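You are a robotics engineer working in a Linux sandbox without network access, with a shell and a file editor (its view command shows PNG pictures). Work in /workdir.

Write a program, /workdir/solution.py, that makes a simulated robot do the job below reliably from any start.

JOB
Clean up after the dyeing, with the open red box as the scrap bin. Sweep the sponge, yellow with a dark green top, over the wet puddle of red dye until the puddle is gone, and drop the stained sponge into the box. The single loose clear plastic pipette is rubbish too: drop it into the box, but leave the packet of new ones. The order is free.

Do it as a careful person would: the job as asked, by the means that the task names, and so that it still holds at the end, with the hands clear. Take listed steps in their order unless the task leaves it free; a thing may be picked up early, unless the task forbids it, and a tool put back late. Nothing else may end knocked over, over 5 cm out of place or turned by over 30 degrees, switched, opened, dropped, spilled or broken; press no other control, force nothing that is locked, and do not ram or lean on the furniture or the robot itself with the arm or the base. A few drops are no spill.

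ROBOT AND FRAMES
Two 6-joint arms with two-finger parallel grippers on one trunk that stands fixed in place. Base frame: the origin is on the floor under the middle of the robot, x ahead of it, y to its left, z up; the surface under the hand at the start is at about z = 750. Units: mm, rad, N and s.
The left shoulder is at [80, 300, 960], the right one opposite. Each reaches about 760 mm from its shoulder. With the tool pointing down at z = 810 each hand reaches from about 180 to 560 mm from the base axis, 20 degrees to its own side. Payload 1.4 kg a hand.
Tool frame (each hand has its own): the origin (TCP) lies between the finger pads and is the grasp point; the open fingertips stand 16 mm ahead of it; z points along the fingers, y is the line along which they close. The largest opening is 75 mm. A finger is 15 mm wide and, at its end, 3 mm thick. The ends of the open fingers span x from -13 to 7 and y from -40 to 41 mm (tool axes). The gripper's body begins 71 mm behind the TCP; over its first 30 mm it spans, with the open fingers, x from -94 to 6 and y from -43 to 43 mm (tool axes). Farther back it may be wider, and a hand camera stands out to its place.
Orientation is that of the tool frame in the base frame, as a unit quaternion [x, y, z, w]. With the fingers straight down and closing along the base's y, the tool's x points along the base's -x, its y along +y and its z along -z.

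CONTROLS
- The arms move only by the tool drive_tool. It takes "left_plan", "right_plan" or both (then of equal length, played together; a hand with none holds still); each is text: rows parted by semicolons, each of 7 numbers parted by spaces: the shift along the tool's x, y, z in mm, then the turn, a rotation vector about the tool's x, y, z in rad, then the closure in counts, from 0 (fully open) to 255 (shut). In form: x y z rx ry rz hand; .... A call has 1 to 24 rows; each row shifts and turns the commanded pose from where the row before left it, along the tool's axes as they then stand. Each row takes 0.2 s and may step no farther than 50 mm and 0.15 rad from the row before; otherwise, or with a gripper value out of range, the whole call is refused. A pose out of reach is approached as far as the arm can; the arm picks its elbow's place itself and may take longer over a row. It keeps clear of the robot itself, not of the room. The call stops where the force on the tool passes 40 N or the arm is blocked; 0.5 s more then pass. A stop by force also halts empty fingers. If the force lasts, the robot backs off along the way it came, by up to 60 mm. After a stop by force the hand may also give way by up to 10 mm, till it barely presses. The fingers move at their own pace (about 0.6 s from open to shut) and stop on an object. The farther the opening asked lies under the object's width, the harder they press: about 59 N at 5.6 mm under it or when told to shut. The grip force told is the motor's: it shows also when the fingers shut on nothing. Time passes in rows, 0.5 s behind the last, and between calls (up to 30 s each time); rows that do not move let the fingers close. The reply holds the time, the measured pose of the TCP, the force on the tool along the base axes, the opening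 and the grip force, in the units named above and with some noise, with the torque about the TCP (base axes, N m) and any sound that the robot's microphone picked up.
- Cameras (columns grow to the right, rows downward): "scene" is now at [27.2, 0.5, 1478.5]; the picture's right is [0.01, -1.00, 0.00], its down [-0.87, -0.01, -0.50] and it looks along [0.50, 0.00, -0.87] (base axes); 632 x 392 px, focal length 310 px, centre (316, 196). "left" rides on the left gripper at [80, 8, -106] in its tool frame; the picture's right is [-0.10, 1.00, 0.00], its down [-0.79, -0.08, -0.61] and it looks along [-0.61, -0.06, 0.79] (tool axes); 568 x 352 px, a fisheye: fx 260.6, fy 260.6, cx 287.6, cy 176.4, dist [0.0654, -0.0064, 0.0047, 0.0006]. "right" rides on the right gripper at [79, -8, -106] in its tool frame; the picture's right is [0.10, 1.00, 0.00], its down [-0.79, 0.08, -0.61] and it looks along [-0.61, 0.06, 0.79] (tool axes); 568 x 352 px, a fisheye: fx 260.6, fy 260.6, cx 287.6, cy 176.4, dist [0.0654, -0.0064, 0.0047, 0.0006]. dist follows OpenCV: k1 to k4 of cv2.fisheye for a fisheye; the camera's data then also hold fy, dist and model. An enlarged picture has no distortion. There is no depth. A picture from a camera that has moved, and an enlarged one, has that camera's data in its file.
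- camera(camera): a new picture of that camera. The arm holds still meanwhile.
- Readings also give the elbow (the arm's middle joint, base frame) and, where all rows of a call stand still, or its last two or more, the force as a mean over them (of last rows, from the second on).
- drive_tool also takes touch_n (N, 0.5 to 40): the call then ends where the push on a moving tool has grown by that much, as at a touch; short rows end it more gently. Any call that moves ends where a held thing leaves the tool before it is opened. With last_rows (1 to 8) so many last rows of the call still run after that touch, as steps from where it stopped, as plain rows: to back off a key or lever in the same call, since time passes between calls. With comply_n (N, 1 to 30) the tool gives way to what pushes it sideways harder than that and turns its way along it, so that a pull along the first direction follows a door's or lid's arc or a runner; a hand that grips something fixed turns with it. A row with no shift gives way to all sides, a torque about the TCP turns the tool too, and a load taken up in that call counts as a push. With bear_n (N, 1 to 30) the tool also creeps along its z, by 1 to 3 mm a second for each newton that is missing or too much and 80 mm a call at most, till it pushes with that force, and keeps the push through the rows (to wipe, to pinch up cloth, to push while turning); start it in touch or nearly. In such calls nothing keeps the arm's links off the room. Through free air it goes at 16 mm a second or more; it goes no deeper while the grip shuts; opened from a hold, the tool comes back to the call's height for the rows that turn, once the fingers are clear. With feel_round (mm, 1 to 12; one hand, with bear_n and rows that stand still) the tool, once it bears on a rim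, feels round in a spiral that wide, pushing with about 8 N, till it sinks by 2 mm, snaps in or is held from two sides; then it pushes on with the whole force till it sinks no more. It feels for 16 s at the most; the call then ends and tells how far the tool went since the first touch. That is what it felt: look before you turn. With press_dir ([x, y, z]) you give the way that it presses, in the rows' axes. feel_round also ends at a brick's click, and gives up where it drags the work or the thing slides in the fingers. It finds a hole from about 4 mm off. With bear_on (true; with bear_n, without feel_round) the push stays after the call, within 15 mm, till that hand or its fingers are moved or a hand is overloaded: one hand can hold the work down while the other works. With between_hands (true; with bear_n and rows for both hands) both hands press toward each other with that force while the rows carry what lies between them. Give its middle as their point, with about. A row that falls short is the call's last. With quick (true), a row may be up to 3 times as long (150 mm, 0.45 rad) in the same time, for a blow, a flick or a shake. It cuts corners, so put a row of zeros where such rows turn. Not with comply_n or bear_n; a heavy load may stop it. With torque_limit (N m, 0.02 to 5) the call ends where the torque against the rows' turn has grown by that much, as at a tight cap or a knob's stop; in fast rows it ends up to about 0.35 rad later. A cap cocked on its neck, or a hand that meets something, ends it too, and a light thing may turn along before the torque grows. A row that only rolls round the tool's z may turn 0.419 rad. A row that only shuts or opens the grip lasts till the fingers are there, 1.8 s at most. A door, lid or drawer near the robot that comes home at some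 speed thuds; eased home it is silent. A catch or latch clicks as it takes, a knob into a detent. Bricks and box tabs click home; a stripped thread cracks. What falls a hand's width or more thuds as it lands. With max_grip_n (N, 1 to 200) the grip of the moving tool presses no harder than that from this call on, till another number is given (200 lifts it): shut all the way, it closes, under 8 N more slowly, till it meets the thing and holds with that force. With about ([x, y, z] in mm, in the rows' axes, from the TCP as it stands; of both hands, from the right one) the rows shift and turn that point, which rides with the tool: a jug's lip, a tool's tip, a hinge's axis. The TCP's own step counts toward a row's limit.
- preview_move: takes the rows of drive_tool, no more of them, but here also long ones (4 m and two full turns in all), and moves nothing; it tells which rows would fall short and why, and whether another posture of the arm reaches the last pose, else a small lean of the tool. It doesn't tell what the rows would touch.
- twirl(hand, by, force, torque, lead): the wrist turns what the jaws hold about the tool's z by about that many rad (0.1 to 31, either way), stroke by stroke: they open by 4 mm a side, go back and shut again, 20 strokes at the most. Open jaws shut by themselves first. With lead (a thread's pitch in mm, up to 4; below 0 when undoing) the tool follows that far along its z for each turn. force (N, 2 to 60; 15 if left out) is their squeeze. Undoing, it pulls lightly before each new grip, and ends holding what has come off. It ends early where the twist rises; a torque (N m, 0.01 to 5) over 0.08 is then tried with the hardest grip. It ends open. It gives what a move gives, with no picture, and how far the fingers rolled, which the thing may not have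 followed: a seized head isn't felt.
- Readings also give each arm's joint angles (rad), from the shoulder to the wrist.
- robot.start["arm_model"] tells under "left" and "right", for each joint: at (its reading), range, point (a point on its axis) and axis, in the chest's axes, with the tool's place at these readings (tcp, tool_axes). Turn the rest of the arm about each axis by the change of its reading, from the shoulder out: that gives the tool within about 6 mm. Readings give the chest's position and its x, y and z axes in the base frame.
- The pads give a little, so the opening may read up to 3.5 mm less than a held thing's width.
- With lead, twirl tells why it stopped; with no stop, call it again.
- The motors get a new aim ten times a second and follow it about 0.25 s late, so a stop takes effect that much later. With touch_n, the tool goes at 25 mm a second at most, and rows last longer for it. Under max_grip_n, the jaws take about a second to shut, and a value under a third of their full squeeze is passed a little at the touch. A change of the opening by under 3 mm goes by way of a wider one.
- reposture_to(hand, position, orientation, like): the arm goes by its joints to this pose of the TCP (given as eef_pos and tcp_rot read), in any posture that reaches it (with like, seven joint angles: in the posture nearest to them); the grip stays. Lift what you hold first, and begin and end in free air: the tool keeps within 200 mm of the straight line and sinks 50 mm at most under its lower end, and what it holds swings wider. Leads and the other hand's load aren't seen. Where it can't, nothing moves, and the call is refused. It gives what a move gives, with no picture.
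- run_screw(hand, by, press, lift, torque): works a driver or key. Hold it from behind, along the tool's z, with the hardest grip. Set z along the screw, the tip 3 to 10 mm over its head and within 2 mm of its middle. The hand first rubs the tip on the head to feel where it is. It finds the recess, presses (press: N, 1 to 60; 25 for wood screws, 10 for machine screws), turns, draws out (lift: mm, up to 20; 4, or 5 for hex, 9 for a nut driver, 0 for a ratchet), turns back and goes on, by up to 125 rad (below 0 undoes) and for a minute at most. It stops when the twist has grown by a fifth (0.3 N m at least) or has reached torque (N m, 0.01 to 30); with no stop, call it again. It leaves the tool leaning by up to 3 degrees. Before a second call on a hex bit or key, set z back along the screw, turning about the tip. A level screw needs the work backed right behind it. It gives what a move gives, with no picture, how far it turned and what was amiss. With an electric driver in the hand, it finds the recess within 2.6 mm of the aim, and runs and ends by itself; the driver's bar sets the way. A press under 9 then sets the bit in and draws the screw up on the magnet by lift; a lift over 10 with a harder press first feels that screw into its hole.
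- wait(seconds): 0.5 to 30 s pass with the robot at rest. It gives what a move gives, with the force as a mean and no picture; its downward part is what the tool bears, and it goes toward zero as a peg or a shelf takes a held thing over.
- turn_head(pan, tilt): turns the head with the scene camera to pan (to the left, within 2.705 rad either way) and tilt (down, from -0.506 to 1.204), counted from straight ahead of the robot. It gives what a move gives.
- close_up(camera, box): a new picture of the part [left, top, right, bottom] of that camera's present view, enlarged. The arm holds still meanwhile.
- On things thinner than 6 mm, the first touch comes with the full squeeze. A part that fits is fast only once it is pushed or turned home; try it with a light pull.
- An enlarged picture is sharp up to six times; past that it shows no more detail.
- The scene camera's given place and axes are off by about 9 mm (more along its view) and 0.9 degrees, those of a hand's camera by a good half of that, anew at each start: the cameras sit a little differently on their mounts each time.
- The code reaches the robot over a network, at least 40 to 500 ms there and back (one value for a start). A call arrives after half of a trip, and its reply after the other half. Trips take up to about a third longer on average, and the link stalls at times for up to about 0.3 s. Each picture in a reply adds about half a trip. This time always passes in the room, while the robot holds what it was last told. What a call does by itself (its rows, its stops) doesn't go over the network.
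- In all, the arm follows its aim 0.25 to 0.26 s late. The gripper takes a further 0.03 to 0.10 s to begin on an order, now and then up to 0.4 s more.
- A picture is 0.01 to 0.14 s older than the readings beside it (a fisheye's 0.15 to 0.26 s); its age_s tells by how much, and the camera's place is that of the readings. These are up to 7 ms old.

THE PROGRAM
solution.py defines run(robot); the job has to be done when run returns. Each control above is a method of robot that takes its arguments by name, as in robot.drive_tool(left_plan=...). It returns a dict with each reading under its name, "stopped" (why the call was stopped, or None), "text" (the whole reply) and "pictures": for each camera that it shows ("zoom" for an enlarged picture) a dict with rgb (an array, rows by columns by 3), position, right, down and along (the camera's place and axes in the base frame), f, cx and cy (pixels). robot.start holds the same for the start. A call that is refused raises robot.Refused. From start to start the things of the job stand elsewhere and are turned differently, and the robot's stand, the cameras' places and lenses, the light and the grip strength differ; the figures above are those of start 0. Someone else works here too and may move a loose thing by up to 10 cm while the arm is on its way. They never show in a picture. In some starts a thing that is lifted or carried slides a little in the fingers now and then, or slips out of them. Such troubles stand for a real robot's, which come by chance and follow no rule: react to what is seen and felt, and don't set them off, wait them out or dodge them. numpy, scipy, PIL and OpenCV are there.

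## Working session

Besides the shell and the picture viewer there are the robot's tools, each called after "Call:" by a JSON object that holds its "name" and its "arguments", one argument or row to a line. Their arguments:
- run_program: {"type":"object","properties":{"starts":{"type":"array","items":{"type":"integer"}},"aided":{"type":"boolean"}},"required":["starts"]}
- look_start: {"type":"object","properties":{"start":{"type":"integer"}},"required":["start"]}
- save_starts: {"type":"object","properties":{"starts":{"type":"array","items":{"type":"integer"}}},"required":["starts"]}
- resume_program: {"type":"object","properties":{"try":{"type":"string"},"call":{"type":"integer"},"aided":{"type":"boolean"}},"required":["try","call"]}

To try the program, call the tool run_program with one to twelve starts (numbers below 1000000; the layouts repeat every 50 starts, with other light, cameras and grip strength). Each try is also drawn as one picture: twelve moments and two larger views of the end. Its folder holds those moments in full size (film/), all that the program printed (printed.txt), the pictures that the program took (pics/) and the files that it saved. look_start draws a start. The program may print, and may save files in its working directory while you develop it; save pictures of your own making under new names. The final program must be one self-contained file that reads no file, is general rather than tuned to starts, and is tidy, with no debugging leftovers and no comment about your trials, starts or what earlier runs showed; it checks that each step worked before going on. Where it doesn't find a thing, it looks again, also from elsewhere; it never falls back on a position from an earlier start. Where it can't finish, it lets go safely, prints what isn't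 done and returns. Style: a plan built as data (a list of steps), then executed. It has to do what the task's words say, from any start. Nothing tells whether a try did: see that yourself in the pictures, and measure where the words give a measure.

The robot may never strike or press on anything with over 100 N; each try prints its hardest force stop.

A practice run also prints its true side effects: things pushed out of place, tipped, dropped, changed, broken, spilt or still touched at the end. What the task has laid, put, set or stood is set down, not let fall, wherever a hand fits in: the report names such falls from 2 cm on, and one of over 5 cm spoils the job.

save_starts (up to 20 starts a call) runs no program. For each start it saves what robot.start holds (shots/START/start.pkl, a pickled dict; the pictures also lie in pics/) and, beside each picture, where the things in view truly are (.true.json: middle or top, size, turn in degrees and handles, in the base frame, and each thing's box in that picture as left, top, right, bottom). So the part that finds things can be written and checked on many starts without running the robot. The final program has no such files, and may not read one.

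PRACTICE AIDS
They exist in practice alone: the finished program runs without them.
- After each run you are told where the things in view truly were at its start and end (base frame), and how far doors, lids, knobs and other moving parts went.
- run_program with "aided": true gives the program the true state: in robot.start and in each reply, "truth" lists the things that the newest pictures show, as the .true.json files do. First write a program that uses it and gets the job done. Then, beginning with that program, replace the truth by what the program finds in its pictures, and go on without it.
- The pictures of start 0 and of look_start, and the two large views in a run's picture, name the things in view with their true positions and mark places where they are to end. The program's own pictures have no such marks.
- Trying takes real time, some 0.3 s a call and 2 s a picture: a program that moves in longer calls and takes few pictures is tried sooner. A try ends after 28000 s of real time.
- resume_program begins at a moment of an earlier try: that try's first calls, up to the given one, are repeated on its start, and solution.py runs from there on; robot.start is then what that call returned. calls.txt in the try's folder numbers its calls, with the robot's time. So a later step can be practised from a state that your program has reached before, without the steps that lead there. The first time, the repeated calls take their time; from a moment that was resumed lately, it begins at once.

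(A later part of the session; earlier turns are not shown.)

View /workdir/runs/048_start48/film.png

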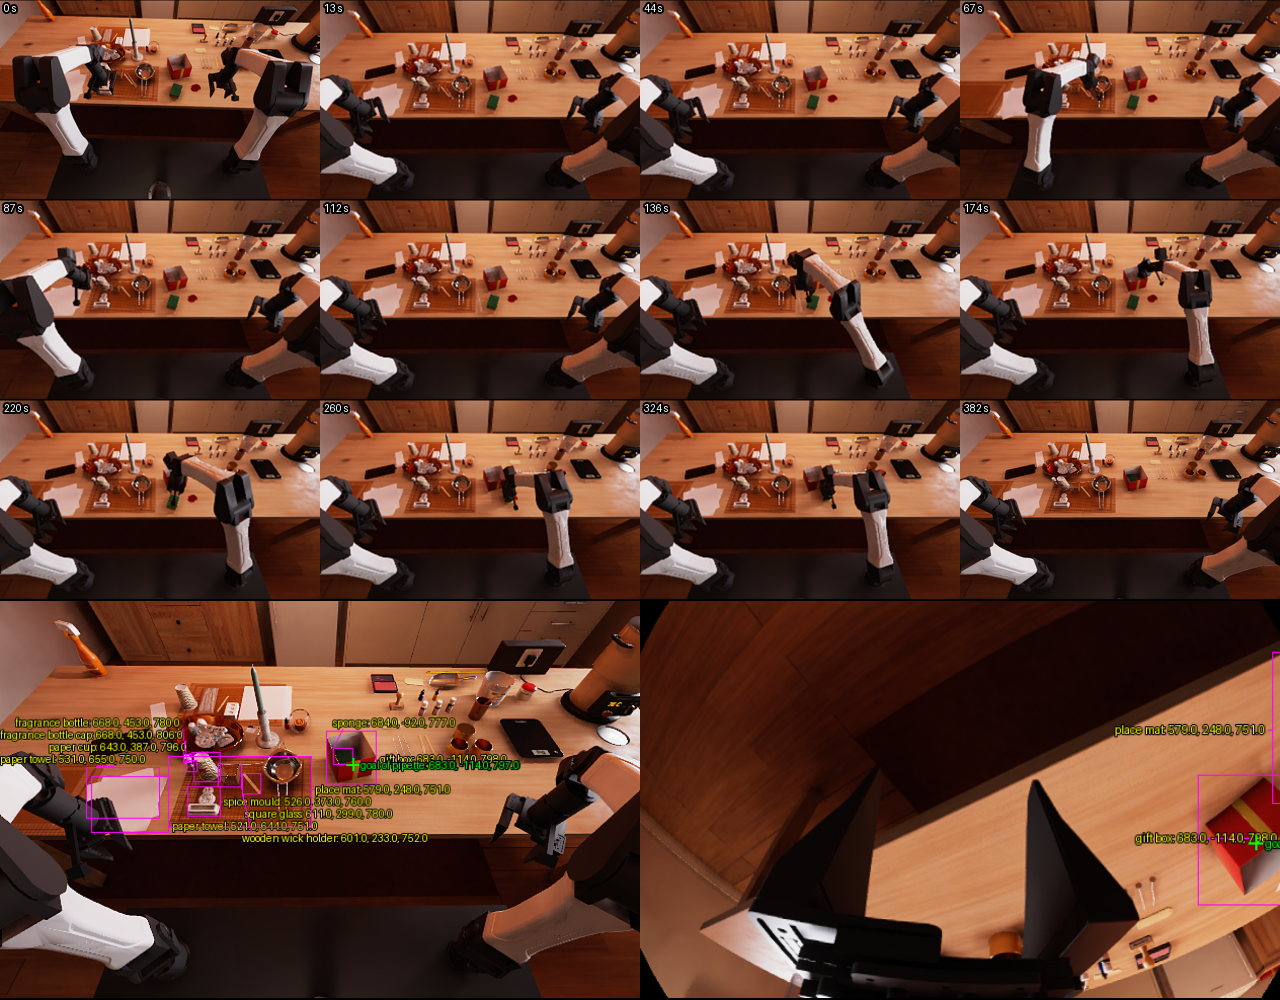

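View /workdir/runs/048_start49/film.png

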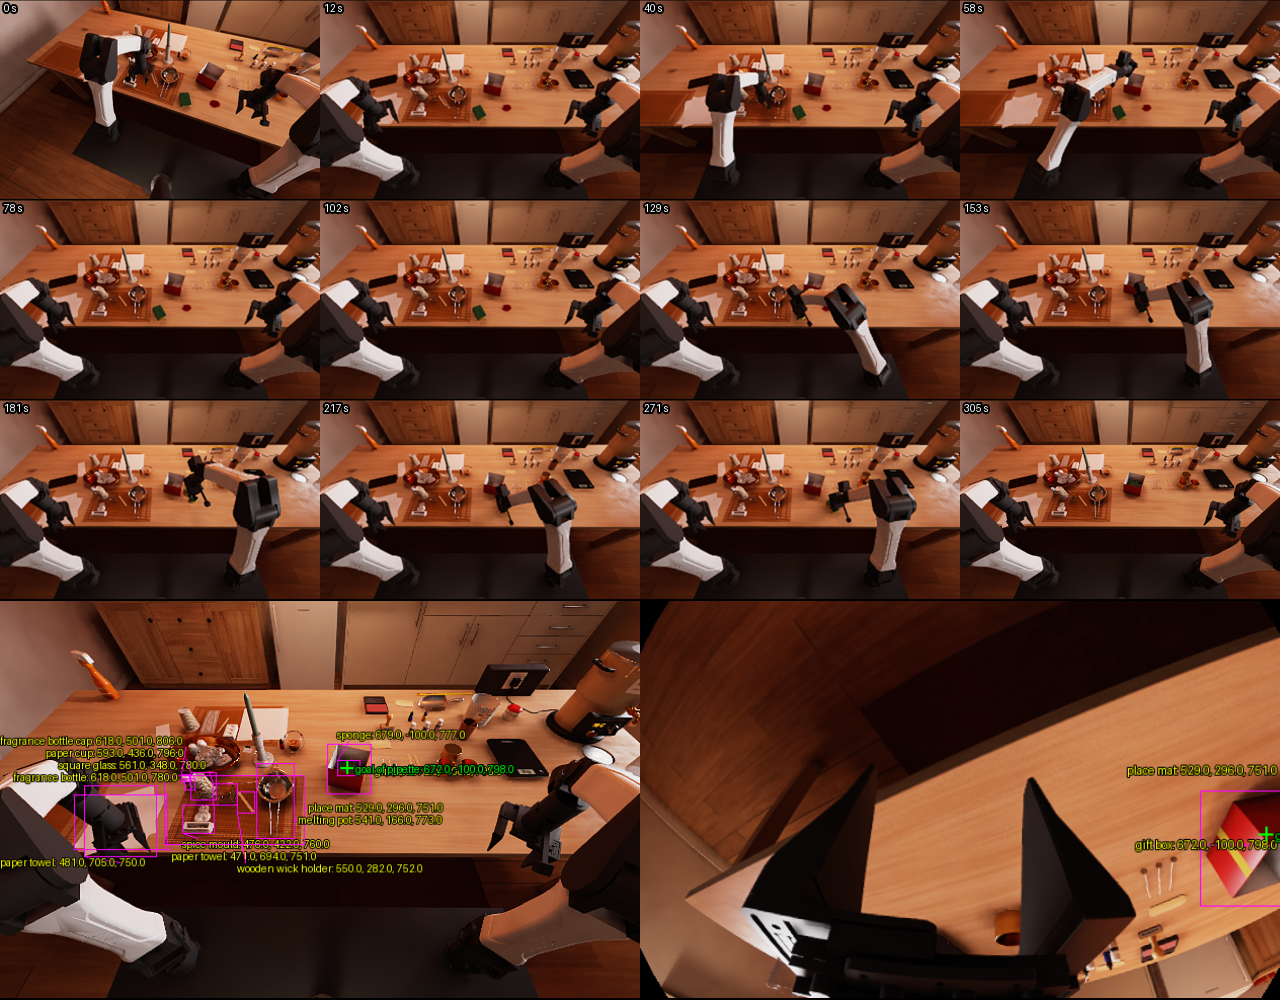

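View /workdir/out/m.png

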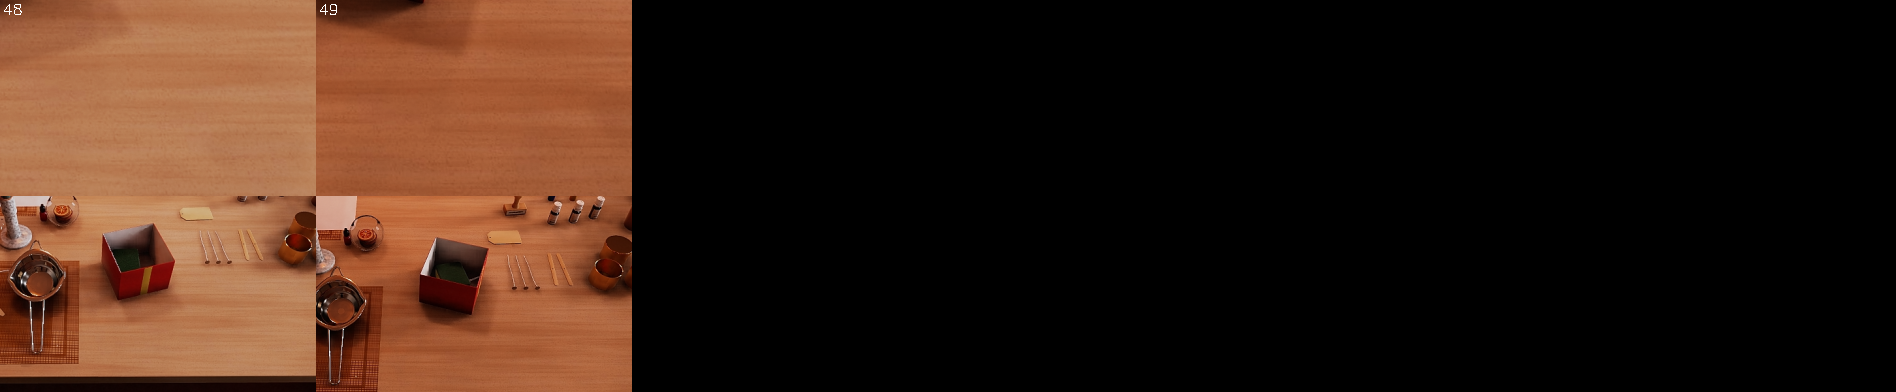

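```bash
cd /workdir && for r in runs/046_* runs/047_* runs/048_*; do x=$(grep -v ": done$" $r/printed.txt); [ -n "$x" ] && echo "$r: $x"; done; ls -d runs/046_* runs/047_* runs/048_* | wc -l
```

```text
runs/046_start264: drop the pipette into the box: the pipette is not where it was
runs/046_start271: drop the pipette into the box: the pipette is not where it was
runs/047_start37: drop the pipette into the box: the pipette is not where it was
runs/047_start42: drop the pipette into the box: the pipette is not where it was
26
```

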